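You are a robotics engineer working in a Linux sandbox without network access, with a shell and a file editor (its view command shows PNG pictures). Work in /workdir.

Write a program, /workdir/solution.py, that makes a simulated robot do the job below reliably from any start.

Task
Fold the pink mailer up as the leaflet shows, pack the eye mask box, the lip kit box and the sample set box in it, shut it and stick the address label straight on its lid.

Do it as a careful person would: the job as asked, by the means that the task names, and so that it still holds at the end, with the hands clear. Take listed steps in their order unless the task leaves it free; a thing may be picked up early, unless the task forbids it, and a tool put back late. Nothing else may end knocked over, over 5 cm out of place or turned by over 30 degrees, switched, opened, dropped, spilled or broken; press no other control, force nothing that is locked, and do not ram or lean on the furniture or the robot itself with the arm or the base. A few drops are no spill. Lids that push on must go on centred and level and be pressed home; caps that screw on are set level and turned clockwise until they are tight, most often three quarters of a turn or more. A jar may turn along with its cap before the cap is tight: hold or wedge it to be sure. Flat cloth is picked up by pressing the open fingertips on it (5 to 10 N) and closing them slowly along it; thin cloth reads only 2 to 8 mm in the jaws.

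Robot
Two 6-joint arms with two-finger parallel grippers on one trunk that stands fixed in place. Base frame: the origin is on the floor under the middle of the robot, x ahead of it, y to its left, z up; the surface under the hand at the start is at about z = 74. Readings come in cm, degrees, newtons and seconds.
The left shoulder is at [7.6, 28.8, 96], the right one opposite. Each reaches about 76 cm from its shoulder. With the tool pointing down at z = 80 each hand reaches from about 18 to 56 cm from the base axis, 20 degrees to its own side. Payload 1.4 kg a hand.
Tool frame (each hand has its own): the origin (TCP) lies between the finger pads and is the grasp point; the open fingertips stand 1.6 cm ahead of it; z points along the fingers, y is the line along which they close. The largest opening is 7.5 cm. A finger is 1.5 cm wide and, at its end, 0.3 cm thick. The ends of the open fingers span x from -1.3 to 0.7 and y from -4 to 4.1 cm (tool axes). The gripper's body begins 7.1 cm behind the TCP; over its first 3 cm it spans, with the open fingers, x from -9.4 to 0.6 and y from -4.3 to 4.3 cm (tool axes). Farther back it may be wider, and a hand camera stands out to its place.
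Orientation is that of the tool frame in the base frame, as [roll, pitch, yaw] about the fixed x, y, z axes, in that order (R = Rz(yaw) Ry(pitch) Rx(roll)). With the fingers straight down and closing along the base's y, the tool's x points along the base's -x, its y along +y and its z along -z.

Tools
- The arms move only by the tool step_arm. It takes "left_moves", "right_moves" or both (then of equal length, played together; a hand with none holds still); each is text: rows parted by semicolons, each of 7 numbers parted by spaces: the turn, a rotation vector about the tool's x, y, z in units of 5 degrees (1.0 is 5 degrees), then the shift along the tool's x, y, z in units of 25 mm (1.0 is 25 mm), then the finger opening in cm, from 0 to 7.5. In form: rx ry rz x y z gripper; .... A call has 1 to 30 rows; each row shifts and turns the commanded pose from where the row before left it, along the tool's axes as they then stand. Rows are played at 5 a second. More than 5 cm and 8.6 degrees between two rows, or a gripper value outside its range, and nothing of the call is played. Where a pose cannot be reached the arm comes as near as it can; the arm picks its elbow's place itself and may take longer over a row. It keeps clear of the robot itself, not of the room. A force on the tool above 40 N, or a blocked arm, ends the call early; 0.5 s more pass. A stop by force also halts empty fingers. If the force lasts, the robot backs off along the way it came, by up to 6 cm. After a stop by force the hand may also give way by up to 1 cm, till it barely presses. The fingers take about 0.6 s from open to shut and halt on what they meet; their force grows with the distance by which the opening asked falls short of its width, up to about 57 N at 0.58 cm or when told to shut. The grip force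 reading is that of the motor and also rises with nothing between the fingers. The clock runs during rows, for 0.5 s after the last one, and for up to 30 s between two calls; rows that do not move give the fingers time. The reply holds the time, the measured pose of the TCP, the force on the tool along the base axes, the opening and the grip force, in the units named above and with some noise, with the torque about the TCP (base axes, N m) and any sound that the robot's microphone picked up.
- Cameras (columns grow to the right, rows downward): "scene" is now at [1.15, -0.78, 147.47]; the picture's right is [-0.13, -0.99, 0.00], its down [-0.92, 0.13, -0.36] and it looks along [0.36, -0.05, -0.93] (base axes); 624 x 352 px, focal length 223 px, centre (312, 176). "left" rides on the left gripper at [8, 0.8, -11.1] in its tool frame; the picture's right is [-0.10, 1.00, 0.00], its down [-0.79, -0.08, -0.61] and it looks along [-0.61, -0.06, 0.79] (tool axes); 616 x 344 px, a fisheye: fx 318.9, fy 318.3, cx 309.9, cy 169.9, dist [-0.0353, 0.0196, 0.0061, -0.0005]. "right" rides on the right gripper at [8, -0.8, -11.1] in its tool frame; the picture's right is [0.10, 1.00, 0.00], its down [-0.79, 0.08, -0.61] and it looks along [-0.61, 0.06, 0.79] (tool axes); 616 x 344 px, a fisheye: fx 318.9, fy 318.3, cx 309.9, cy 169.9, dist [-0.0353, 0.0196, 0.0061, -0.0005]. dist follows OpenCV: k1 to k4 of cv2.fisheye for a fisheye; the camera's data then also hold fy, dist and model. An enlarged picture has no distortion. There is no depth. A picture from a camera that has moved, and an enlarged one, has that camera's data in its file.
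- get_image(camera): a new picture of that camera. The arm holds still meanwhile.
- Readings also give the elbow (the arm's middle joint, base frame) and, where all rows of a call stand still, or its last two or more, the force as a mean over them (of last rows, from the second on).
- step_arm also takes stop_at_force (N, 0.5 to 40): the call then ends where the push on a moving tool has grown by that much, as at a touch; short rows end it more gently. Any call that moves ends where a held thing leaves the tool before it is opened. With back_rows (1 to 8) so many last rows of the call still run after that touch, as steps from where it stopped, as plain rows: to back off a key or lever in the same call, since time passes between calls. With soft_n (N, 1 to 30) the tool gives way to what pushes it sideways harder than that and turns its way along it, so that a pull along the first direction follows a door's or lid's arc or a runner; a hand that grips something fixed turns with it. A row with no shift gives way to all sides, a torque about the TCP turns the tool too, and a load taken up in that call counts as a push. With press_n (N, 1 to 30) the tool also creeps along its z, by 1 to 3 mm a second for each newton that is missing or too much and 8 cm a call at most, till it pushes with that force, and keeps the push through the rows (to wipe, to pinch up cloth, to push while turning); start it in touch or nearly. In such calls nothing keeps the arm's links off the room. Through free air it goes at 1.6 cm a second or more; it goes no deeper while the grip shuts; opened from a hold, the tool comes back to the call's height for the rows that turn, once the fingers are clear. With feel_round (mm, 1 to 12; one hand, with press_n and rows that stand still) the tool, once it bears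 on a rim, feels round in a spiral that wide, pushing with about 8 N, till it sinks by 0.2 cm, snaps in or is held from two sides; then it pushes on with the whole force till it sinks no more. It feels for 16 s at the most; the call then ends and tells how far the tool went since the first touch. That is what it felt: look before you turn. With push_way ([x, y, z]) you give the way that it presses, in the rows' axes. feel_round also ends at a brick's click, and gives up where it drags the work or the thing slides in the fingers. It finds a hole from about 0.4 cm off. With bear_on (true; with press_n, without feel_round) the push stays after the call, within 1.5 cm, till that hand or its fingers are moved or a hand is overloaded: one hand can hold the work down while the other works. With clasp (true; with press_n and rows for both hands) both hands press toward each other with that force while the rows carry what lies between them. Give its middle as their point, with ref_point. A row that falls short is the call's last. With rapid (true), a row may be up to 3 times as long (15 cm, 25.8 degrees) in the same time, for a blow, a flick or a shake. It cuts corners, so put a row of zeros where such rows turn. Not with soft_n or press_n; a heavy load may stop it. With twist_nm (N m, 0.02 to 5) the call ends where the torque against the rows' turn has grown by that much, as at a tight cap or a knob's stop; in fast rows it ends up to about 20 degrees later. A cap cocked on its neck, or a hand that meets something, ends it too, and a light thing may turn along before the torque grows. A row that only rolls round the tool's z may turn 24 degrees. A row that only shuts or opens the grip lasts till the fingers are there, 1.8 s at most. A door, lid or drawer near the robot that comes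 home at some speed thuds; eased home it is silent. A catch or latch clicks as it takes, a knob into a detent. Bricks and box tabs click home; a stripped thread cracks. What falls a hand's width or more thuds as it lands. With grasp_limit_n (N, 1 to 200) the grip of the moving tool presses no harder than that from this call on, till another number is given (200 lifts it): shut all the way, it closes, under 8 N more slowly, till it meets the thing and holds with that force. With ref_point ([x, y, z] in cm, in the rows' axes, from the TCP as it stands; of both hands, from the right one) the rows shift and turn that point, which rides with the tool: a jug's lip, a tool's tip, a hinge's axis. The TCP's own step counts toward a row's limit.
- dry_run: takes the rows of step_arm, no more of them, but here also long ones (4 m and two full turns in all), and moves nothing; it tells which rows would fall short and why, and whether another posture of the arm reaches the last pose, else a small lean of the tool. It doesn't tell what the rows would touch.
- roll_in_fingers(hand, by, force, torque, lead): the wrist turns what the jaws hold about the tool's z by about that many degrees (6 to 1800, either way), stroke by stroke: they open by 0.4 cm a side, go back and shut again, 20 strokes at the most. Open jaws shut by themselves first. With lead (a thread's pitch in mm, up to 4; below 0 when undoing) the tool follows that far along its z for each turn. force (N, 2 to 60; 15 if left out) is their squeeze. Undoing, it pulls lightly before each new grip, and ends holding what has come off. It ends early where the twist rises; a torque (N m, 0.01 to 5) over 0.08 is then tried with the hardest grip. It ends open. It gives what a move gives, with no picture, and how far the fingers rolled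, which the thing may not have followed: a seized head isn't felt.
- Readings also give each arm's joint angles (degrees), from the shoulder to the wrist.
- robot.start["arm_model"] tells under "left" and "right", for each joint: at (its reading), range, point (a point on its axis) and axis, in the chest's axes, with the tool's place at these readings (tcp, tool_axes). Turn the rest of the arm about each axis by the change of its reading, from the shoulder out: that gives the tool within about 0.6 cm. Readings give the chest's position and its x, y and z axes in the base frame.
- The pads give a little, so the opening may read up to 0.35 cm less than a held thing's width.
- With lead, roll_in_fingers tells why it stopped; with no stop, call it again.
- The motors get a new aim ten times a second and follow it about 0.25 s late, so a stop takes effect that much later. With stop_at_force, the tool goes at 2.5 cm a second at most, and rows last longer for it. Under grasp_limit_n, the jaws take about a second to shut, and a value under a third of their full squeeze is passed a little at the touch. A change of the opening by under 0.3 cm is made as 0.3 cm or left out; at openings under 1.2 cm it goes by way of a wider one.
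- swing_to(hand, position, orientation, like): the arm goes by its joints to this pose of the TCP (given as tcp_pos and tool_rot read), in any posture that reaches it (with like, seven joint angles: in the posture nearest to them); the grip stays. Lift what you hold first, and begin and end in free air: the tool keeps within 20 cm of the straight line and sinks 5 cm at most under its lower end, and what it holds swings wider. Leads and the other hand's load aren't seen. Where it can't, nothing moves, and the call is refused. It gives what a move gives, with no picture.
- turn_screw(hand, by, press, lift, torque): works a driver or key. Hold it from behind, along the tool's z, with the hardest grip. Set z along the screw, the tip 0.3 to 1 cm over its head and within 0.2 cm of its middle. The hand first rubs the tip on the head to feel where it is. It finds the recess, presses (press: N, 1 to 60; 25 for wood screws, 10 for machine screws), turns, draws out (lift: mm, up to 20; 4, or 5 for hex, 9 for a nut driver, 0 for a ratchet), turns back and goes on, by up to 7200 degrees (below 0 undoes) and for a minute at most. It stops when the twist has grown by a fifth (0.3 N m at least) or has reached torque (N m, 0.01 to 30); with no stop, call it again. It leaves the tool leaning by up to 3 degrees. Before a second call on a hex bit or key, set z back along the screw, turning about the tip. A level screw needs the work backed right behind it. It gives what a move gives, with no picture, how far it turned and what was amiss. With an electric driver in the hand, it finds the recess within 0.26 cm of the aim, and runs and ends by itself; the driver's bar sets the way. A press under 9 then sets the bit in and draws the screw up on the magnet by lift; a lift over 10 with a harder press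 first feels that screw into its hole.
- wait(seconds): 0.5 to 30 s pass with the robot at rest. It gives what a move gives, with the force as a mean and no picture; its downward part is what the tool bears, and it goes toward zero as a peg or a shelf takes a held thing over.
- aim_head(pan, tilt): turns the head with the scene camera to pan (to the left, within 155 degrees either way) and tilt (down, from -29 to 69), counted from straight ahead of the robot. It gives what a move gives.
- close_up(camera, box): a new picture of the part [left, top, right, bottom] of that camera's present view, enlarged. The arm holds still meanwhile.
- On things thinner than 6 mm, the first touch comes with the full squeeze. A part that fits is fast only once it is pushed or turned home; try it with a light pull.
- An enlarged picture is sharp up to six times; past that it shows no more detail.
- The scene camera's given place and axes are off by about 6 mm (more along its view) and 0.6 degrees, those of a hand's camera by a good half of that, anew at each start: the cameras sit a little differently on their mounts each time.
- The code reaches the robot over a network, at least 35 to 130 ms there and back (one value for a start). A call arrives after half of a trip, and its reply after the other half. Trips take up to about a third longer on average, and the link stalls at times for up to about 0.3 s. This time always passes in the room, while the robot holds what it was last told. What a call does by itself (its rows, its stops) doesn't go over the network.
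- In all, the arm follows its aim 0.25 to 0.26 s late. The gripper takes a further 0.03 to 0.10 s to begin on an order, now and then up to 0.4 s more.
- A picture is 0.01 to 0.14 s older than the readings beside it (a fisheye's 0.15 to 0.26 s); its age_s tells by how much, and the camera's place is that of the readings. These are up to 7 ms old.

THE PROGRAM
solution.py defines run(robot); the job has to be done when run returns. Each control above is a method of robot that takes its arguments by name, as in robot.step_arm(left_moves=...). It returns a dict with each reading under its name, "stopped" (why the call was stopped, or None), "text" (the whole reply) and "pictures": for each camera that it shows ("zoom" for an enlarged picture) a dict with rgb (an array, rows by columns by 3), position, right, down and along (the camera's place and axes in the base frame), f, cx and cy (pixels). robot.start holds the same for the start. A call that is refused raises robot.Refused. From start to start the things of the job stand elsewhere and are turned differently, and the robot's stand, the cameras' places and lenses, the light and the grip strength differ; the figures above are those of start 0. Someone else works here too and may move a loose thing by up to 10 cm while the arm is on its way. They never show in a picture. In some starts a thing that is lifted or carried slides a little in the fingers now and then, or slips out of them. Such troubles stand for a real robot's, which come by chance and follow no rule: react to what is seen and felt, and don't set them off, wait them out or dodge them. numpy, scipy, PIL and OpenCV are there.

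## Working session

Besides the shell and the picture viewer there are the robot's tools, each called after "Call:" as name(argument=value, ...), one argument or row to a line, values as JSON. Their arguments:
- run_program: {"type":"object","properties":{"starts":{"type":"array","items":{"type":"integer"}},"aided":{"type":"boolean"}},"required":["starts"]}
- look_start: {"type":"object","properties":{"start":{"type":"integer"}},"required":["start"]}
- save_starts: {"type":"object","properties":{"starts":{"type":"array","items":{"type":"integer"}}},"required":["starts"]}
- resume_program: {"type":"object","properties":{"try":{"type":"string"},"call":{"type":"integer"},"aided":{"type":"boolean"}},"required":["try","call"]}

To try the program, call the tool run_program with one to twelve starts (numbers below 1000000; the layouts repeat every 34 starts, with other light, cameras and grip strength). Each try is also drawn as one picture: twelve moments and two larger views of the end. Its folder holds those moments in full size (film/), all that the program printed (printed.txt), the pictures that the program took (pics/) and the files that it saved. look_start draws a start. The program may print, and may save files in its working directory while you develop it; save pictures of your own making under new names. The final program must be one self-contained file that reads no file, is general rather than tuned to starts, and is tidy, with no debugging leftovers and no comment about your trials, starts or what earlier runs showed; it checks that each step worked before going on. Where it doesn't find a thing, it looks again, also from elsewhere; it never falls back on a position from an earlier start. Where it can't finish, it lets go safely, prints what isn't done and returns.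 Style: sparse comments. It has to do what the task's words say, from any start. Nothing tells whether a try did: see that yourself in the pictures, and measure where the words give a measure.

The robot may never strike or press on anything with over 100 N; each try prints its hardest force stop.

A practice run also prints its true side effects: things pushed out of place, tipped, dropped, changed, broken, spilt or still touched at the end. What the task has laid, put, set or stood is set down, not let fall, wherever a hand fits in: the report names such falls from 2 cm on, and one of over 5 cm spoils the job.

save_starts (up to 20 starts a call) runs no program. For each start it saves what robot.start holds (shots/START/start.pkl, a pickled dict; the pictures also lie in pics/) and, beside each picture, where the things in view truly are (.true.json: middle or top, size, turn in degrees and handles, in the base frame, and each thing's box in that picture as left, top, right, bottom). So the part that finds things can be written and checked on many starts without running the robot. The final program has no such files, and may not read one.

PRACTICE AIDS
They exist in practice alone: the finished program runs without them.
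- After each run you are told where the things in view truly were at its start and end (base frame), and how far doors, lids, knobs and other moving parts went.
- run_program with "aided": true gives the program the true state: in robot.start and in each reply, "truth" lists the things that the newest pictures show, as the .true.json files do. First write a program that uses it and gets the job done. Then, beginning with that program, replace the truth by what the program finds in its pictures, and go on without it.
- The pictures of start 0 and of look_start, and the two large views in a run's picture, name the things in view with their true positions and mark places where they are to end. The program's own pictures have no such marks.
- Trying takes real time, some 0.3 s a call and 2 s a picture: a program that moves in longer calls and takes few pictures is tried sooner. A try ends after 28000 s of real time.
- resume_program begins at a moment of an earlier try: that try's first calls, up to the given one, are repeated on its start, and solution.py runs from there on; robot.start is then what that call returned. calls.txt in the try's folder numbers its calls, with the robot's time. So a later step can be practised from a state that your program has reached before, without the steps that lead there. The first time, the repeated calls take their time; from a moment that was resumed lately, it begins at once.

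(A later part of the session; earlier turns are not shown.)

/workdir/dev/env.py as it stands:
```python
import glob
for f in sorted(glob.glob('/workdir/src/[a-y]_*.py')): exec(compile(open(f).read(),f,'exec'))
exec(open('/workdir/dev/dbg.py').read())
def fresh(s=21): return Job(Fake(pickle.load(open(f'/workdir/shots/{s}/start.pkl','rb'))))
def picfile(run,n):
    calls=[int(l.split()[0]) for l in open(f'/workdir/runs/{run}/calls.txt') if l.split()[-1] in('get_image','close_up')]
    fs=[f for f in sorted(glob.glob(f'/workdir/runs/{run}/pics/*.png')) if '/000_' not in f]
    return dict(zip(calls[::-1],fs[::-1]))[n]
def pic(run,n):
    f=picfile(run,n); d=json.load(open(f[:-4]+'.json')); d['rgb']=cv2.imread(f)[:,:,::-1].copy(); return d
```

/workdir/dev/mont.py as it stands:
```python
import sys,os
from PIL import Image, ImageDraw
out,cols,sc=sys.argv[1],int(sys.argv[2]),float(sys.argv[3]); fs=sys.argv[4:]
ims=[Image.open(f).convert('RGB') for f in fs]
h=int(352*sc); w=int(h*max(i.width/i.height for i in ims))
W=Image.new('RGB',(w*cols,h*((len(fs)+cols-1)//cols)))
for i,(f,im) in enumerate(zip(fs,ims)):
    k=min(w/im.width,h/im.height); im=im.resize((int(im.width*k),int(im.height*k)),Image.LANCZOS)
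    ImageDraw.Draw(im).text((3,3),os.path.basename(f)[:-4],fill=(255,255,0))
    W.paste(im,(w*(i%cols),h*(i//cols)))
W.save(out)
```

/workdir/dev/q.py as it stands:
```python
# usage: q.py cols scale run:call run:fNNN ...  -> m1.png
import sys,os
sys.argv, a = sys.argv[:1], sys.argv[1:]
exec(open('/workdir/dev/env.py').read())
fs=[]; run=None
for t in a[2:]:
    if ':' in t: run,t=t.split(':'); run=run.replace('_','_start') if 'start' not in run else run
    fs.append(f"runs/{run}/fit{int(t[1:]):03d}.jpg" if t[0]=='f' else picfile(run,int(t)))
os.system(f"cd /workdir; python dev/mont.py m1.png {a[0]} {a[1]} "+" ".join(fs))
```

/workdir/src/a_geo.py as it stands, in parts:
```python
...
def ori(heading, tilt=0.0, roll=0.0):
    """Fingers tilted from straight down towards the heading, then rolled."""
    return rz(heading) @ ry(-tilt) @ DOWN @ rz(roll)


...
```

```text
truly, at the end (base frame, cm): pink mailer middle [44.4, 1.3, 74.1], turned -96.0 degrees; eye mask box middle [43.5, -39.9, 74.8], turned 1.0 degrees; pink mailer inside top [44.8, 1.2, 74.3], turned -96.0 degrees; lip kit box middle [31.4, -39.5, 74.8], turned -179.0 degrees; sample set box middle [55.1, -39.5, 74.8], turned -179.0 degrees; address label middle [33.3, 36.9, 81.5], turned -114.0 degrees; pink mailer front wall middle [38.3, 1.9, 77.3], turned to 86.5 degrees (shut 90.0, open 0.0); pink mailer right front ear middle [40.0, -7.1, 77.3], turned to 94.9 degrees (shut 90.0, open 0.0); pink mailer left front ear middle [39.6, 13.5, 77.2], turned to 1.2 degrees (shut 90.0, open 0.0); pink mailer left outer wall middle [45.7, 13.7, 74.2], turned to 0.2 degrees (shut 90.0, open 0.0); pink mailer right back ear middle [47.4, -7.9, 77.6], turned to 94.7 degrees (shut 90.0, open 0.0); pink mailer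 right outer wall middle [43.1, -11.2, 74.2], turned to 0.0 degrees (shut 90.0, open 0.0); pink mailer right wall top middle [42.7, -14.6, 74.2], turned to 0.8 degrees (shut 90.0, open 0.0); pink mailer left wall top middle [46.1, 17.2, 74.2], turned to 1.0 degrees (shut 90.0, open 0.0); pink mailer back wall middle [50.9, 0.6, 77.3], turned to 78.5 degrees (shut 90.0, open 0.0); pink mailer left back ear middle [52.1, 12.1, 77.1], turned to -0.7 degrees (shut 90.0, open 0.0)
truly, parts that move: pink mailer front wall turns from 90 (shut) to 0 (open) degrees: 0 at the start, 0 to 88.3 on the way, 86.5 at the end; pink mailer left front ear turns from 90 (shut) to 0 (open) degrees: -0 at the start, -0 to 1.4 on the way, 1.2 at the end; pink mailer left outer wall turns from 90 (shut) to 0 (open) degrees: -0 at the start, -0 to 2.2 on the way, 0.2 at the end; pink mailer left wall top turns from 90 (shut) to 0 (open) degrees: 0 at the start, 0 to 1.2 on the way, 1 at the end; pink mailer right front ear turns from 90 (shut) to 0 (open) degrees: -0 at the start, -0 to 172 on the way, 94.9 at the end; pink mailer right inner wall turns from 90 (shut) to 0 (open) degrees: 0 at the start, 0 to 0.7 on the way, 0.7 at the end; pink mailer left inner wall turns from 90 (shut) to 0 (open) degrees: 0 at the start, 0 to 0.8 on the way, 0.8 at the end; pink mailer back wall turns from 90 (shut) to 0 (open) degrees: -0 at the start, -1 to 136.9 on the way, 78.5 at the end
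FAILED clamp_walls Failed('the back wall could not be set upright') call 177 ['drive:2317', 'clamp_walls:1793']

start 17: the program ran to its end; ended at 627 s after 311 calls; force stops 0; side effects: none; picture: runs/090_start17/film.png
truly, at the start (base frame, cm): pink mailer middle [41.2, 6.6, 74.1], turned -66.0 degrees; eye mask box middle [37.4, -18.9, 74.8], turned 92.0 degrees; pink mailer inside top [41.6, 6.8, 74.3], turned -66.0 degrees; lip kit box middle [61.9, -13.1, 74.8], turned -64.0 degrees; sample set box middle [59.3, -24.1, 74.8], turned 10.0 degrees; address label middle [39.7, 45.8, 81.5], turned -56.0 degrees; pink mailer left front ear middle [28.4, 13.7, 74.1], turned to -0.0 degrees (shut 90.0, open 0.0); pink mailer front wall middle [33.0, 3.0, 74.1], turned to 0.0 degrees (shut 90.0, open 0.0); pink mailer left outer wall middle [36.2, 18.0, 74.1], turned to -0.0 degrees (shut 90.0, open 0.0); pink mailer left wall top middle [34.8, 21.2, 74.1], turned to 0.0 degrees (shut 90.0, open 0.0); pink mailer left inner wall middle [33.4, 24.4, 74.1], turned to 0.0 degrees (shut 90.0, open 0.0); pink mailer right front ear middle [37.7, -7.6, 74.1], turned to -0.0 degrees (shut 90.0, open 0.0); pink mailer left back ear middle [44.7, 20.8, 74.1], turned to 0.0 degrees (shut 90.0, open 0.0); pink mailer back wall middle [49.5, 10.2, 74.1], turned to -0.0 degrees (shut 90.0, open 0.0); pink mailer right wall top middle [47.6, -8.0, 74.1], turned to 0.0 degrees (shut 90.0, open 0.0); pink mailer right outer wall middle [46.2, -4.9, 74.1], turned to -0.0 degrees (shut 90.0, open 0.0)
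truly, at the end (base frame, cm): pink mailer middle [42.4, 6.4, 74.1], turned -83.0 degrees; address label middle [42.4, 4.3, 80.4], turned -83.0 degrees; label feeder middle [42.7, 47.8, 77.7], turned -56.0 degrees; pink mailer left wall top middle [41.3, 15.3, 80.5], turned to 85.0 degrees (shut 90.0, open 0.0); pink mailer left front ear middle [38.0, 14.9, 77.2], turned to 89.5 degrees (shut 90.0, open 0.0); pink mailer left outer wall middle [41.3, 15.6, 77.3], turned to 89.6 degrees (shut 90.0, open 0.0); pink mailer left inner wall middle [41.4, 14.9, 77.4], turned to 94.4 degrees (shut 90.0, open 0.0); pink mailer left lid wing middle [41.6, 14.0, 77.9], turned to 103.1 degrees (shut 90.0, open 0.0)
truly, parts that move: pink mailer left front ear turns from 90 (shut) to 0 (open) degrees: -0 at the start, -0 to 156.2 on the way, 89.5 at the end; pink mailer front wall turns from 90 (shut) to 0 (open) degrees: 0 at the start, 0 to 89.4 on the way, 89.4 at the end; pink mailer left outer wall turns from 90 (shut) to 0 (open) degrees: -0 at the start, -0 to 90.4 on the way, 89.6 at the end; pink mailer left wall top turns from 90 (shut) to 0 (open) degrees: 0 at the start, 0 to 99.5 on the way, 85 at the end; pink mailer left inner wall turns from 90 (shut) to 0 (open) degrees: 0 at the start, 0 to 102.9 on the way, 94.4 at the end; pink mailer right front ear turns from 90 (shut) to 0 (open) degrees: -0 at the start, -0 to 172 on the way, 89.5 at the end; pink mailer left back ear turns from 90 (shut) to 0 (open) degrees: 0 at the start, 0 to 157.7 on the way, 89.5 at the end; pink mailer back wall turns from 90 (shut) to 0 (open) degrees: -0 at the start, -1.3 to 137.3 on the way, 90.8 at the end
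DONE

start 18: the program ran to its end; ended at 584 s after 274 calls; force stops 0; side effects: none; picture: runs/090_start18/film.png
truly, at the start (base frame, cm): pink mailer middle [34.5, -5.0, 74.1], turned -96.0 degrees; eye mask box middle [49.4, -32.0, 74.8], turned 175.0 degrees; pink mailer inside top [34.9, -5.0, 74.3], turned -96.0 degrees; lip kit box middle [35.8, -50.4, 74.8], turned 131.0 degrees; sample set box middle [28.0, -38.1, 74.8], turned 145.0 degrees; address label middle [29.2, 32.2, 81.5], turned -53.0 degrees; pink mailer right inner wall middle [32.6, -24.3, 74.1], turned to 0.0 degrees (shut 90.0, open 0.0); pink mailer front wall middle [25.5, -4.1, 74.1], turned to 0.0 degrees (shut 90.0, open 0.0); pink mailer left front ear middle [26.7, 7.4, 74.1], turned to -0.0 degrees (shut 90.0, open 0.0); pink mailer right wall top middle [32.9, -20.9, 74.1], turned to 0.0 degrees (shut 90.0, open 0.0); pink mailer left outer wall middle [35.7, 7.5, 74.1], turned to -0.0 degrees (shut 90.0, open 0.0); pink mailer right outer wall middle [33.3, -17.4, 74.1], turned to -0.0 degrees (shut 90.0, open 0.0); pink mailer left wall top middle [36.0, 10.9, 74.1], turned to 0.0 degrees (shut 90.0, open 0.0); pink mailer right front ear middle [24.5, -15.7, 74.1], turned to -0.0 degrees (shut 90.0, open 0.0); pink mailer left inner wall middle [36.3, 14.3, 74.1], turned to 0.0 degrees (shut 90.0, open 0.0); pink mailer right back ear middle [42.2, -17.4, 74.1], turned to 0.0 degrees (shut 90.0, open 0.0)
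truly, at the end (base frame, cm): address label middle [29.2, 32.2, 81.5], turned -53.0 degrees; pink mailer lid middle [43.4, 6.2, 80.2], turned to 91.5 degrees (shut 90.0, open 0.0); pink mailer left wall top middle [42.1, 15.2, 80.5], turned to 86.2 degrees (shut 90.0, open 0.0); pink mailer left lid wing middle [42.4, 13.8, 77.9], turned to 103.1 degrees (shut 90.0, open 0.0); pink mailer left inner wall middle [42.2, 14.8, 77.4], turned to 93.2 degrees (shut 90.0, open 0.0); pink mailer left outer wall middle [42.1, 15.5, 77.3], turned to 89.6 degrees (shut 90.0, open 0.0); pink mailer back wall middle [49.2, 7.0, 77.3], turned to 90.8 degrees (shut 90.0, open 0.0); pink mailer tuck flap middle [37.8, 5.5, 77.2], turned to 88.1 degrees (shut 90.0, open 0.0); pink mailer front wall middle [37.5, 5.4, 77.3], turned to 89.4 degrees (shut 90.0, open 0.0); pink mailer right lid wing middle [44.5, -1.4, 77.9], turned to 103.3 degrees (shut 90.0, open 0.0); pink mailer right wall top middle [44.6, -2.7, 80.5], turned to 81.0 degrees (shut 90.0, open 0.0); pink mailer right inner wall middle [44.6, -2.3, 77.5], turned to 98.2 degrees (shut 90.0, open 0.0); pink mailer right outer wall middle [44.7, -3.0, 77.3], turned to 89.6 degrees (shut 90.0, open 0.0); mailer leaflet middle [56.6, 35.2, 87.3], turned -77.0 degrees; label feeder middle [32.0, 34.3, 77.7], turned -53.0 degrees
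truly, parts that move: pink mailer right inner wall turns from 90 (shut) to 0 (open) degrees: 0 at the start, 0 to 106.2 on the way, 98.2 at the end; pink mailer front wall turns from 90 (shut) to 0 (open) degrees: 0 at the start, 0 to 89.4 on the way, 89.4 at the end; pink mailer left front ear turns from 90 (shut) to 0 (open) degrees: -0 at the start, -0 to 146.4 on the way, 89.5 at the end; pink mailer right wall top turns from 90 (shut) to 0 (open) degrees: 0 at the start, 0 to 99.3 on the way, 81 at the end; pink mailer left outer wall turns from 90 (shut) to 0 (open) degrees: -0 at the start, -0 to 90.4 on the way, 89.6 at the end; pink mailer right outer wall turns from 90 (shut) to 0 (open) degrees: -0 at the start, -2.3 to 90.4 on the way, 89.6 at the end; pink mailer left wall top turns from 90 (shut) to 0 (open) degrees: 0 at the start, 0 to 99 on the way, 86.2 at the end; pink mailer right front ear turns from 90 (shut) to 0 (open) degrees: -0 at the start, -0 to 172 on the way, 89.5 at the end
FAILED tuck_in Failed('the lid did not stay shut') call 273 ['drive:2317', 'tuck_in:2062']

start 19: the program ran to its end; ended at 575 s after 277 calls; force stops 0; side effects: none; picture: runs/090_start19/film.png
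truly, at the start (base frame, cm): pink mailer middle [42.2, 10.4, 74.1], turned -98.0 degrees; eye mask box middle [54.5, -14.0, 74.8], turned 94.0 degrees; pink mailer inside top [42.6, 10.3, 74.3], turned -98.0 degrees; lip kit box middle [43.0, -39.3, 74.8], turned 141.0 degrees; sample set box middle [35.3, -22.7, 74.8], turned -170.0 degrees; address label middle [39.0, 46.6, 81.5], turned -83.0 degrees; pink mailer front wall middle [33.3, 11.7, 74.1], turned to 0.0 degrees (shut 90.0, open 0.0); pink mailer left front ear middle [35.1, 23.2, 74.1], turned to -0.0 degrees (shut 90.0, open 0.0); pink mailer right front ear middle [31.7, 0.2, 74.1], turned to -0.0 degrees (shut 90.0, open 0.0); pink mailer left outer wall middle [44.1, 22.7, 74.1], turned to -0.0 degrees (shut 90.0, open 0.0); pink mailer left wall top middle [44.6, 26.2, 74.1], turned to 0.0 degrees (shut 90.0, open 0.0); pink mailer left inner wall middle [45.1, 29.6, 74.1], turned to 0.0 degrees (shut 90.0, open 0.0); pink mailer right outer wall middle [40.4, -2.0, 74.1], turned to -0.0 degrees (shut 90.0, open 0.0); pink mailer back wall middle [51.2, 9.0, 74.1], turned to -0.0 degrees (shut 90.0, open 0.0); pink mailer right wall top middle [39.9, -5.4, 74.1], turned to 0.0 degrees (shut 90.0, open 0.0); pink mailer left back ear middle [52.8, 20.6, 74.1], turned to 0.0 degrees (shut 90.0, open 0.0)
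truly, at the end (base frame, cm): pink mailer lid middle [43.0, 6.0, 80.2], turned to 91.2 degrees (shut 90.0, open 0.0); pink mailer left wall top middle [41.2, 14.8, 80.5], turned to 84.4 degrees (shut 90.0, open 0.0); pink mailer left lid wing middle [41.6, 13.5, 77.9], turned to 103.1 degrees (shut 90.0, open 0.0); pink mailer left inner wall middle [41.3, 14.5, 77.4], turned to 94.9 degrees (shut 90.0, open 0.0); pink mailer back wall middle [48.7, 7.1, 77.3], turned to 91.1 degrees (shut 90.0, open 0.0); pink mailer left outer wall middle [41.2, 15.2, 77.3], turned to 89.6 degrees (shut 90.0, open 0.0); pink mailer tuck flap middle [37.4, 4.9, 77.2], turned to 88.3 degrees (shut 90.0, open 0.0); pink mailer front wall middle [37.1, 4.9, 77.3], turned to 89.3 degrees (shut 90.0, open 0.0); pink mailer right lid wing middle [44.5, -1.5, 77.9], turned to 103.3 degrees (shut 90.0, open 0.0); pink mailer right wall top middle [44.7, -2.9, 80.5], turned to 81.6 degrees (shut 90.0, open 0.0); pink mailer right inner wall middle [44.6, -2.5, 77.4], turned to 97.7 degrees (shut 90.0, open 0.0); pink mailer right outer wall middle [44.7, -3.2, 77.3], turned to 89.6 degrees (shut 90.0, open 0.0); mailer leaflet middle [61.1, 45.1, 87.3], turned -92.0 degrees
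truly, parts that move: pink mailer front wall turns from 90 (shut) to 0 (open) degrees: 0 at the start, 0 to 89.4 on the way, 89.3 at the end; pink mailer left front ear turns from 90 (shut) to 0 (open) degrees: -0 at the start, -0 to 153.1 on the way, 89.5 at the end; pink mailer right front ear turns from 90 (shut) to 0 (open) degrees: -0 at the start, -0 to 172 on the way, 89.5 at the end; pink mailer left outer wall turns from 90 (shut) to 0 (open) degrees: -0 at the start, -0 to 90.4 on the way, 89.6 at the end; pink mailer left wall top turns from 90 (shut) to 0 (open) degrees: 0 at the start, 0 to 97.3 on the way, 84.4 at the end; pink mailer left inner wall turns from 90 (shut) to 0 (open) degrees: 0 at the start, 0 to 110 on the way, 94.9 at the end; pink mailer right outer wall turns from 90 (shut) to 0 (open) degrees: -0 at the start, -4.3 to 90.4 on the way, 89.6 at the end; pink mailer back wall turns from 90 (shut) to 0 (open) degrees: -0 at the start, -1.2 to 137.3 on the way, 91.1 at the end
FAILED tuck_in Failed('the lid did not stay shut') call 276 ['drive:2317', 'tuck_in:2062']
```

```bash
cd /workdir
for s in 3 11 13 14 17 18 19; do echo $s $(grep -h "^   lid \|^   rim " runs/090_start$s/log.txt | awk '{print $1,$2,$3}'); done; for s in 3 5 10 11 12 13 14 15 16 17 18 19; do echo $s $(grep -h "lifted\|scooped\|places" runs/090_start$s/log.txt | sed 's/M=.*0) *//; s/PEEK//'); done
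```

```text
3 rim 383 0.93 lid 395 0.55 rim 397 0.93
11 rim 283 0.94 lid 297 0.64 lid 306 0.64
13 rim 266 0.94 lid 278 0.73 lid 287 0.73
14 rim 277 0.94 lid 289 0.58 rim 291 0.87
17 rim 269 0.95 lid 281 0.55 rim 283 0.92
18 rim 248 0.95 lid 262 0.64 lid 271 0.64
19 rim 251 0.93 lid 265 0.64 lid 274 0.64
3 STEP choose_places places [ 0. -3.] -12 SAVED choose_places call 28 t None 82 lifted earBR=7.9 scooped 8 0.0 101 lifted earBR=84.2 scooped 8 2.93 scooped 0 0.19
5 STEP choose_places places [-2. 0.] -16 SAVED choose_places call 27 t None 61 lifted earBR=49.8 scooped 0 0.21
10 STEP choose_places places [0. 0.] -4 SAVED choose_places call 27 t None 61 lifted earBR=8.5 scooped 0 0.21
11 STEP choose_places places [0. 0.] -6 SAVED choose_places call 27 t None 61 lifted scooped 0 0.0 77 lifted scooped 0 0.0 93 lifted earBR=7.2 scooped 0 0.2
12 STEP choose_places places [0. 0.] -4 SAVED choose_places call 26 t None 52 lifted earBR=52.0 scooped 0 0.2
13 STEP choose_places places [0. 0.] -10 SAVED choose_places call 28 t None 68 lifted earBR=48.5 scooped 0 0.2
14 STEP choose_places places [0. 0.] -4 SAVED choose_places call 28 t None 54 lifted earBR=10.7 scooped 0 0.19
15 STEP choose_places places [0. 0.] -6 SAVED choose_places call 28 t None 62 lifted earBR=48.8 scooped 0 0.21
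16 STEP choose_places places [0. 0.] -12 SAVED choose_places call 26 t None 64 lifted earBR=52.2 scooped 0 0.21
17 STEP choose_places places [0. 0.] -4 SAVED choose_places call 26 t None 67 lifted earBR=46.5 scooped -8 0.2
18 STEP choose_places places [-1. -2.] -10 SAVED choose_places call 27 t None 53 lifted earBR=53.3 scooped 0 0.2
19 STEP choose_places places [0. 0.] -4 SAVED choose_places call 26 t None 59 lifted earBR=54.7 scooped 0 0.21
```

```bash
cd /workdir && ls src dev && wc -l src/*.py && cat src/y_run.py && cat dev/mk.sh dev/log.sh
```

```text
dev:
base.py
body.py
calfit.pkl
clear.py
dbg.py
draw.py
dry.py
dryall.sh
e.py
e034.py
e035.py
e1.py
env.py
fit.py
geo.py
last.sh
lay.py
layouts.py
lib.py
log.sh
mk.sh
model.py
mont.py
p.py
q.py
src_old
sub.py
sv.py
t.py
t2.py
t3.py

src:
a_geo.py
b_arm.py
c_view.py
d_model.py
e_fit.py
e_gcartons.py
e_hlabel.py
e_iroom.py
f_job.py
g_ashove.py
g_cartons.py
h_walls.py
i_sides.py
j_lid.py
k_label.py
y_run.py
   121 src/a_geo.py
   336 src/b_arm.py
    86 src/c_view.py
   170 src/d_model.py
   245 src/e_fit.py
    82 src/e_gcartons.py
    77 src/e_hlabel.py
    35 src/e_iroom.py
   141 src/f_job.py
    53 src/g_ashove.py
   143 src/g_cartons.py
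   306 src/h_walls.py
    83 src/i_sides.py
   186 src/j_lid.py
   166 src/k_label.py
     1 src/y_run.py
  2231 total
STEPS = [survey, choose_places, clear_cartons, fetch_blank, crease_back_wall, raise_front_wall, clamp_walls, left_side, right_side, pack, fold_wings, tuck_in, stick_label]
#!/bin/bash
# usage: mk.sh [last step]            whole run up to that step
#        mk.sh last first RUNDIR      resume: starts at step 'first' from the checkpoint before it
cd /workdir; cat src/[a-y]_*.py dev/dbg.py > solution.py
python - "$@" <<'P'
import sys,re
a=sys.argv[1:]; src=open('solution.py').read(); exec(src)
names=[s.__name__ for s in STEPS]; last=a[0] if a and a[0]!='-' else None
if len(a)>1:
    path=f"/workdir/runs/{a[2]}/{names[names.index(a[1])-1]}.pkl"; n=load(path,None)[1]; print("resume",a[2],"call",n)
    body=f"drive(robot,{a[1]!r},{last!r},{path!r})"
else: body=f"drive(robot,None,{last!r})"
open('solution.py','a').write(f"def run(robot):\n    {body}\n")
P
#!/bin/bash
# usage: log.sh run_start [from-regex] [to-regex]  (no PEEK/SEE unless P=1)
f=/workdir/runs/$1/log.txt; [ -f $f ] || f=/workdir/runs/$1/printed.txt; awk -v a="${2:-.}" -v b="${3:-^ZZZ}" '$0~a{p=1} p&&$0~b{print;exit} p' $f | { [ -n "$P" ] && cat || grep -v "^   PEEK\|^   SEE\|^SAVED"; } | cut -c1-${W:-210}
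```

```bash
cd /workdir && cat src/a_geo.py src/b_arm.py
```

```text
"""Fold the pink mailer, pack the three boxes, shut it and stick on the label."""
import re
from collections import namedtuple

import cv2
import numpy as np
from scipy.optimize import minimize
from scipy.spatial.transform import Rotation

TABLE = 74.0
HANDS = ("left", "right")
X, Y, Z = np.eye(3)
TIP = 1.6 * Z
PINCHED, DOUBLE = 0.1, 0.42
DOWN = np.diag([-1.0, 1.0, -1.0])


class Failed(Exception):
    """A step of the job could not be done."""


def V(*a):
    return np.array(a, float)


def unit(v):
    return np.asarray(v, float) / np.linalg.norm(v)


def cs(a):
    return np.cos(np.radians(a)), np.sin(np.radians(a))


def wrap(a, period=360.0):
    return (a + period / 2) % period - period / 2


def turn(v):
    return cv2.Rodrigues(np.radians(np.asarray(v, float)))[0]


def rotvec(R):
    return np.degrees(Rotation.from_matrix(R).as_rotvec())


def rx(a):
    return turn(a * X)


def ry(a):
    return turn(a * Y)


def rz(a):
    return turn(a * Z)


def ori(heading, tilt=0.0, roll=0.0):
    """Fingers tilted from straight down towards the heading, then rolled."""
    return rz(heading) @ ry(-tilt) @ DOWN @ rz(roll)


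def bearing(v):
    return float(np.degrees(np.arctan2(v[1], v[0])))


class Pose(namedtuple("Pose", "p R grip push free", defaults=(None, np.zeros(3), False))):
    """A pose of a hand. push: the force (N) of the fingertips; free: reached by the joints, not in a line."""

    def moved(self, shift):
        return self._replace(p=self.p + shift, push=np.zeros(3))

    def back(self, distance):
        return self.moved(-distance * self.R[:, 2])

    def opened(self, grip):
        return self._replace(grip=grip)

    def pushing(self, push):
        return self._replace(push=push)

    def freely(self):
        return self._replace(free=True)

    def carried(self, before, after):
        """The pose that rides along with a thing (anything with an R and a centre) from one place to the next."""
        Q = after.R @ before.R.T
        return self._replace(p=after.centre + Q @ (self.p - before.centre), R=Q @ self.R)


Block = namedtuple("Block", "centre R half")


def distance(blocks, points):
    """How far each point lies outside the nearest of the blocks."""
    centres, Rs, halves = (np.array(part) for part in zip(*blocks))
    beyond = np.abs((points - centres[:, None]) @ Rs) - halves[:, None]
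    return (np.linalg.norm(np.maximum(beyond, 0), axis=-1) + np.minimum(beyond.max(-1), 0)).min(0)


TRUNK = Block(np.zeros(3), np.eye(3), V(16.4, 44.5, 87.5))


def at(point, R, grip=None, finger=0, push=np.zeros(3)):
    """Pose with a fingertip (finger = +-1) or the middle of both tips at the point."""
    offset = TIP + (finger * grip / 2 * Y if finger else 0)
    return Pose(np.asarray(point, float) - R @ offset, R, grip, push)


def looking_at(point, R, reach):
    """Pose in which a hand's camera shows the point from that far, above the open fingers."""
    return Pose(point - R @ (V(8, 0, -11.1) + reach * unit(V(-0.42, 0, 0.9))), R, 7.5)


def tool(along, closing):
    """Orientation with the fingers pointing along one direction and the tool's y nearest to the other."""
    z = unit(along)
    x = unit(np.cross(closing, z))
    return np.c_[x, np.cross(z, x), z]


class Arm:
    """Kinematics of one arm, with the errors between its readings and its true pose."""
    USED = [0, 1, 3, 4, 5, 6]
    # joint zeros, mount of the arm, mount of the camera (degrees, cm)
    SPREAD = V(1.2, 1.2, 1.2, 1.8, 1.3, 2.2, .3, .3, .3, .6, .6, .05, .3, .3, .3, .25, .25, .25)
    SAG = V(0, 0.09, 0.15, 0.25, 0.45, 0)
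    FRICTION = V(0.3, 0.7, 0.45, 0.45, 0.45, 0.35)
    STIFFNESS = V(1.4, 1.4, 1.4, 0.175, 0.175, 0.175)
    HAND = V(*[(x, y, -8.6, 1.5) for x in (-7.9, -4.4, -0.9) for y in (-3, 0, 3)], (-4.4, 0, -13, 3.3),
             (-4.4, 0, -17, 3.3), (-3, 0, -5, 2.5), (1.5, 0, -13.5, 1), (5, 0, -12.7, 1), (8.5, 0, -12, 1.9))
    FINGER = V((0, 0.2, 1.1, 0.5), (-0.7, 0.4, -0.8, 1.1), (-1.6, 0.6, -3, 1.7))

    def __init__(self, name, start):
        model, chest = start["arm_model"][name], V(*start["chest position"])
        self.name = name
        self.side = 1 if name == "left" else -1
        self.zero = np.array(model["at"])[self.USED]
        self.limits = np.array(model["range"])[self.USED]
        self.points = np.array(model["point"])[self.USED] + chest
        self.axes = np.array([unit(model["axis"][i]) for i in self.USED])
        self.tcp = model["tcp"] + chest
        u, _, vt = np.linalg.svd(np.array(model["tool_axes"]).T)
        self.tool = u @ vt
        self.error = np.zeros(len(self.SPREAD))
        self.q = self.zero.copy()
        self.read(start)
        self.sync(self.read_p, self.read_R)
        self.grip = float(np.clip(self.opening, 0, 7.5))
        self.adrift = False
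        self.other = None
        self.rest = at(V(24, 42 * self.side, 100), ori(20 * self.side), 7.5).freely()

    def forward(self, q):
        R, t, points, axes = np.eye(3), np.zeros(3), [], []
        for axis, point, angle in zip(self.axes, self.points, q - self.zero):
            points.append(R @ point + t)
            axes.append(R @ axis)
            Q = turn(axis * angle)
            t = t + R @ (point - Q @ point)
            R = R @ Q
        return R @ self.tcp + t, R @ self.tool, np.array(points), np.array(axes)

    def inverse(self, p, R, q=None, margin=0.0):
        """Joint angles for a pose and how far they miss it."""
        if q is None:
            heading = self.axes[0, 2] * bearing(p - 24 * R[:, 2] - self.points[0])
            q = V(heading, 35, 110, 20, 90, 0)
        for _ in range(40):
            p1, R1, points, axes = self.forward(q)
            miss = np.r_[p - p1, 20 * cv2.Rodrigues(R @ R1.T)[0].ravel()]
            if np.linalg.norm(miss) < 0.005:
                break
            J = np.r_[np.cross(axes, p1 - points).T, 20 * axes.T]
            step = np.degrees(np.linalg.solve(J.T @ J + 0.3 * np.eye(6), J.T @ miss))
            step *= min(1, 20 / np.abs(step).max())
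            q = np.clip(q + step, self.limits[:, 0] + margin, self.limits[:, 1] - margin)
            q[2] = max(q[2], 22)
        return q, float(np.linalg.norm(miss))

    def sag(self, q):
        p, R, points, axes = self.forward(q)
        masses = ((points[1:3].mean(0), 2, 0.9), (points[2:4].mean(0), 3, 1.2),
                  (points[4], 4, 0.4), (p - 11 * R[:, 2], 6, 0.9))
        torque = np.zeros(6)
        for centre, joints, kg in masses:
            torque[:joints] -= 0.098 * kg * np.cross(axes, centre - points)[:joints, 2]
        return self.SAG * (torque - V(0, 7, 0, 0, 0, 0))

    def true_pose(self, q, error=None):
        e = self.error if error is None else error
        p, R = self.forward(q + e[:6] + self.sag(q))[:2]
        Q = turn(e[9:12])
        return self.points[0] + e[6:9] + Q @ (p - self.points[0]), Q @ R

    def joints_for(self, pose, near=None):
        """Joint readings at which the hand truly has this pose, and by how much it falls short."""
        e, Q = self.error, turn(self.error[9:12])
        p = self.points[0] + Q.T @ (pose.p - self.points[0] - e[6:9])
        q, miss = self.inverse(p, Q.T @ pose.R, None if near is None else near + e[:6], -5.0)
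        q = q - e[:6] - self.sag(q)
        return q, miss + np.maximum(0, np.maximum(self.limits[:, 0] + 1.5 - q, q - self.limits[:, 1] + 1.5)).sum()

    def links(self, q):
        """Spheres (centres, radii) along the forearm, the wrist, the hand, its fingers and its camera."""
        p, R, points, _ = self.forward(q)
        hand = p + V((-3.8, 0, -18.4), (-4.4, 0, -9), (-3, 0, -5), TIP, (0, 0, -14), (8.5, 0, -12)) @ R.T
        ends = ((points[2], 6.0, points[3], 6.0), (points[3], 4.7, points[4], 4.7), (hand[0], 4.3, hand[1], 5.3),
                (hand[2], 3.0, hand[3], 0.0), (hand[4], 1.5, hand[5], 1.5))
        spheres = np.vstack([np.linspace(np.r_[a, r], np.r_[b, s], 7) for a, r, b, s in ends])
        return spheres[:, :3], spheres[:, 3]

    def hull(self, q, grip=None):
        """Spheres (centres, radii) that fill the arm from its elbow on; with the fingers if their opening is given."""
        p, R = self.true_pose(q)
        points, hand = self.forward(q)[2], self.HAND
        if grip is not None:
            hand = np.vstack([hand, *[(self.FINGER + (0, grip / 2, 0, 0)) * (1, k, 1, 1) for k in (-1, 1)]])
        arm = np.vstack([np.linspace(points[2], points[3], 6), np.linspace(points[3], points[4], 3)])
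        return np.vstack([arm, p + hand[:, :3] @ R.T]), np.r_[np.full(len(arm), 4.0), hand[:, 3]]

    def outline(self):
        """Spheres (centre, radius) that cover the whole arm as it stands."""
        points = self.forward(self.q)[2]
        upper = np.linspace(np.r_[points[1], 5.5], np.r_[points[2], 7.5], 7)
        return np.vstack([upper, np.c_[self.links(self.q)]])

    def clearance(self, q, blocks, grip=None):
        centres, radii = self.hull(q, grip)
        return (distance(blocks, centres) - radii).min() if blocks else np.inf

    def gap(self, q, other_q):
        (a, r), (b, s) = self.links(q), self.other.links(other_q)
        return (np.linalg.norm(a[:, None] - b, axis=2) - r[:, None] - s).min()

    def room(self, q):
        """How far the arm stays from the trunk, the table and the ends of its joints' ranges."""
        centres, radii = self.links(q)
        trunk = distance([TRUNK], centres) - radii
        table = (centres[:, 2] - radii - TABLE)[np.r_[0:21, 28:35]]
        # The force reading runs wild where the elbow is all but shut.
        joints = min(*(q - self.limits[:, 0]), *(self.limits[:, 1] - q), self.limits[2, 1] - 9 - q[2])
        return min(trunk.min(), table.min(), joints / 3)

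    def rate(self, poses, blocks=(), other_q=None, floor=0.0):
        """The least room along the poses; below zero where they are out of reach. It stops at the floor."""
        q, worst = None, np.inf
        for pose in poses:
            q, miss = self.joints_for(pose, q)
            worst = min(worst, self.room(q), self.clearance(q, blocks)) if miss < 0.1 else -miss
            if other_q is not None:
                worst = min(worst, self.gap(q, other_q))
            if worst < floor:
                break
        return worst

    def read(self, reply):
        self.read_p = V(*reply[self.name + "_tcp_pos"])
        self.read_R = Rotation.from_euler("xyz", reply[self.name + "_tool_rot"], degrees=True).as_matrix()
        self.q = self.inverse(self.read_p, self.read_R, np.array(reply[self.name + "_joint angles"])[self.USED], -5.0)[0]
        self.opening = reply[self.name + "_opening"]
        self.force = V(*reply[self.name + "_contact_force"])

    def sync(self, p, R):
        self.sent = (p, R)
        self.aim = self.inverse(p, R, self.q, -5.0)[0]
        self.lead, self.push = np.zeros(6), np.zeros(3)

    @property
    def pose(self):
        return Pose(*self.true_pose(self.q), self.opening)

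    @property
    def goal(self):
        return Pose(*self.true_pose(self.aim), self.grip, self.push)

    def tip(self, finger=0):
        p, R, opening = self.pose[:3]
        return p + R @ (TIP + finger * opening / 2 * Y)

    def counts(self, way, speed, spin):
        """How many steps each leg of the way takes."""
        legs = zip([self.goal, *way], way)
        return [int(np.ceil(max(np.linalg.norm(b.p - a.p) / speed, np.linalg.norm(rotvec(a.R.T @ b.R)) / spin,
                                np.linalg.norm(b.push - a.push) / 3.5, 0.5) - 0.02)) for a, b in legs]

    def plan(self, way, counts, blocks):
        """Evenly spaced steps along the way: joint readings, opening and push."""
        last, q, out = self.goal, self.aim, []
        for pose, count in zip(way, counts):
            pose = pose._replace(grip=last.grip) if pose.grip is None else pose
            if pose.free:
                out += self.travel(q, last.grip, pose, blocks)
                last, q = pose, out[-1][0]
                continue
            swing = rotvec(last.R.T @ pose.R)
            for k in np.arange(1, count + 1) / count:
                q, miss = self.joints_for(Pose(last.p + k * (pose.p - last.p), last.R @ turn(k * swing)), q)
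                if miss > 3.0:
                    raise Failed(f"the {self.name} hand cannot reach {np.round(pose.p)}")
                out.append((np.clip(q, self.limits[:, 0] + 1.5, self.limits[:, 1] - 1.5),
                            last.grip + k * (pose.grip - last.grip), last.push + k * (pose.push - last.push)))
            last = pose
        return out

    def sweep(self, stops):
        """Joint angles, a row apart, straight from stop to stop."""
        out = []
        for q, end in zip(stops, stops[1:]):
            hands = [self.forward(q + k * (end - q))[:2] for k in np.linspace(0, 1, 9)]
            fastest = max(max(np.linalg.norm(b[0] - a[0]) / 3.6, np.linalg.norm(rotvec(a[1].T @ b[1])) / 6.5)
                          for a, b in zip(hands, hands[1:]))
            out += list(np.linspace(q, end, int(8 * fastest) + 2)[1:])
        return out

    def travel(self, q, grip, pose, blocks):
        """Steps that take the joints from q to the pose, higher up where something is in the way."""
        low, high = self.limits[:, 0] + 1.5, self.limits[:, 1] - 1.5
        end, miss = self.joints_for(pose)
        if miss > 3.0:
            raise Failed(f"the {self.name} hand cannot reach {np.round(pose.p)}")
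        end, wide = np.clip(end, low, high), max(grip, pose.grip)

        def spare(joints):
            return min(self.clearance(joints, blocks, wide), self.gap(joints, self.other.aim), self.room(joints) + 1.5)

        def raised(joints, height, back):
            p, R = self.forward(joints)[:2]
            return self.inverse(p + height * Z - back * R[:, 2], R, joints, 4.0)[0]

        def routes():
            yield []
            for height, back in ((6, 0), (3, 6), (13, 0), (12, 8), (22, 0)):
                up, down = raised(q, height, back), raised(end, height, back)
                yield from ([down], [up], [up, down], [up, self.joints_for(self.rest)[0], down])

        enough, best = min(2.5, spare(q) - 0.2, spare(end) - 0.2), (-np.inf, None)
        for vias in routes():
            path = self.sweep([q, *vias, end])
            best = max(best, (min(map(spare, path)), path), key=lambda option: option[0])
            if best[0] >= enough:
                break
        grips = np.linspace(grip, pose.grip, len(best[1]) + 1)[1:]
        return [(joints, opening, np.zeros(3)) for joints, opening in zip(best[1], grips)]

    def rows(self, steps):
        """Rows for step_arm; each joint is led by its friction and by the push that it has to give."""
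        out = []
        for q, grip, push in steps:
            p, R, points, axes = self.forward(q)
            torque = np.cross(axes, p + R @ TIP - points) / 100 @ np.c_[push, self.push]
            give, before = (torque / self.STIFFNESS[:, None]).T
            self.lead = np.clip(self.lead + 4 * (q - self.aim) + give - before, -self.FRICTION, self.FRICTION)
            p, R = self.forward(np.clip(q + self.lead + give, self.limits[:, 0] + 0.5, self.limits[:, 1] - 0.5))[:2]
            p0, R0 = self.sent
            swing, shift = rotvec(R0.T @ R), R0.T @ (p - p0)
            part = 1 / max(1, np.linalg.norm(swing) / 8.5, np.linalg.norm(shift) / 4.9)
            p, R = p0 + part * R0 @ shift, R0 @ turn(part * swing)
            row = np.r_[part * swing / 5, part * shift / 2.5, np.clip(grip, 0, 7.5)]
            out.append(" ".join(f"{x:.4f}" for x in row))
            self.sent, self.aim, self.grip, self.push = (p, R), q, grip, push
        return "; ".join(out)


class Rig:
    """The robot, moved and read in true coordinates."""
    HEAD_SPREAD = V(.45, .45, .7, .45, .45, .45)

    def __init__(self, robot):
        self.robot = robot
        self.left, self.right = (Arm(name, robot.start) for name in HANDS)
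        self.arms = {"left": self.left, "right": self.right}
        self.left.other, self.right.other = self.right, self.left
        self.obstacles = list
        self.head_error = np.zeros(6)
        self.scene = robot.start["pictures"]["scene"]
        self.reply = robot.start
        self.clicks = 0

    def call(self, name, **args):
        self.reply = getattr(self.robot, name)(**args)
        for arm in self.arms.values():
            if arm.name + "_tcp_pos" in self.reply:
                arm.read(self.reply)
        return self.reply

    def move(self, ways, speed=3.0, spin=6.5, together=False, **options):
        """Play the ways {arm: [poses]}; speed in cm and spin in degrees a row. together: pose for pose in step."""
        for arm, way in ways.items():
            if arm.adrift and way[0].free:
                self.resync(arm)
        counts = {arm: arm.counts(way, speed, spin) for arm, way in ways.items()}
        if together:
            counts = dict.fromkeys(ways, np.max(list(counts.values()), 0))
        plans = {arm: arm.plan(way, counts[arm], self.obstacles()) for arm, way in ways.items()}
        count, done = max(map(len, plans.values())), 0
        plans = {arm: steps + steps[-1:] * (count - len(steps)) for arm, steps in plans.items()}
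        while done < count:
            reply = self.play({arm: steps[done:done + 30] for arm, steps in plans.items()}, **options)
            short = re.search(r"out of reach[^:]*: row (\d+)", reply["text"])
            if not reply["stopped"]:
                for arm in plans if short else ():
                    self.resync(arm)
                done += int(short[1]) if short else 30
                continue
            # A stop sets the commands of both hands to their readings; a hand that was holding takes up its push again.
            idle = {arm: [(arm.aim, arm.grip, arm.push)] * 2 for arm in self.arms.values() if arm not in plans}
            for arm in self.arms.values():
                arm.sync(arm.read_p, arm.read_R)
                arm.adrift = True
            if idle:
                self.play(idle)
            slip = re.search(r"row (\d+)[^:]*: the held thing left", reply["text"])
            if not slip:
                return False
            done += max(int(slip[1]) - 1, 1)
        return True

    def play(self, plans, **options):
        reply = self.call("step_arm", **{arm.name + "_moves": arm.rows(steps) for arm, steps in plans.items()}, **options)
        self.clicks += reply["text"].count("click")
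        return reply

    def go(self, arm, *way, **options):
        return self.move({arm: way}, **options)

    def grip(self, arm, opening, limit=200):
        """Work the fingers alone and wait for them."""
        self.play({arm: [(arm.aim, opening, arm.push)] * 2}, grasp_limit_n=limit)
        return arm.opening

    def resync(self, arm):
        """Command the present pose outright, since rows only add to a command that is no longer known exactly."""
        p, R = arm.forward(arm.q)[:2]
        arm.sync(p, R)
        try:
            self.call("swing_to", hand=arm.name, position=p.tolist(), like=np.insert(arm.q, 2, 0).tolist(),
                      orientation=Rotation.from_matrix(R).as_euler("xyz", degrees=True).tolist())
            arm.adrift = False
        except self.robot.Refused:
            arm.adrift = True

    def hand_view(self, arm):
        return View(self.call("get_image", camera=arm.name)["pictures"][arm.name], self, arm)

    def scene_view(self, centre=None, half=None):
        """The whole scene, or an enlargement that spans half (cm) to each side of the centre."""
        if centre is None:
            self.scene = self.call("get_image", camera="scene")["pictures"]["scene"]
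            return View(self.scene, self)
        whole = View(self.scene, self)
        reach = self.scene["f"] * half / ((centre - whole.eye) @ whole.axes[2]) * whole.size / whole.size[0]
        middle = np.clip(whole.px(centre), reach, whole.size - reach)
        box = np.r_[middle - reach, middle + reach].astype(int).tolist()
        return View(self.call("close_up", camera="scene", box=box)["pictures"]["zoom"], self)
```

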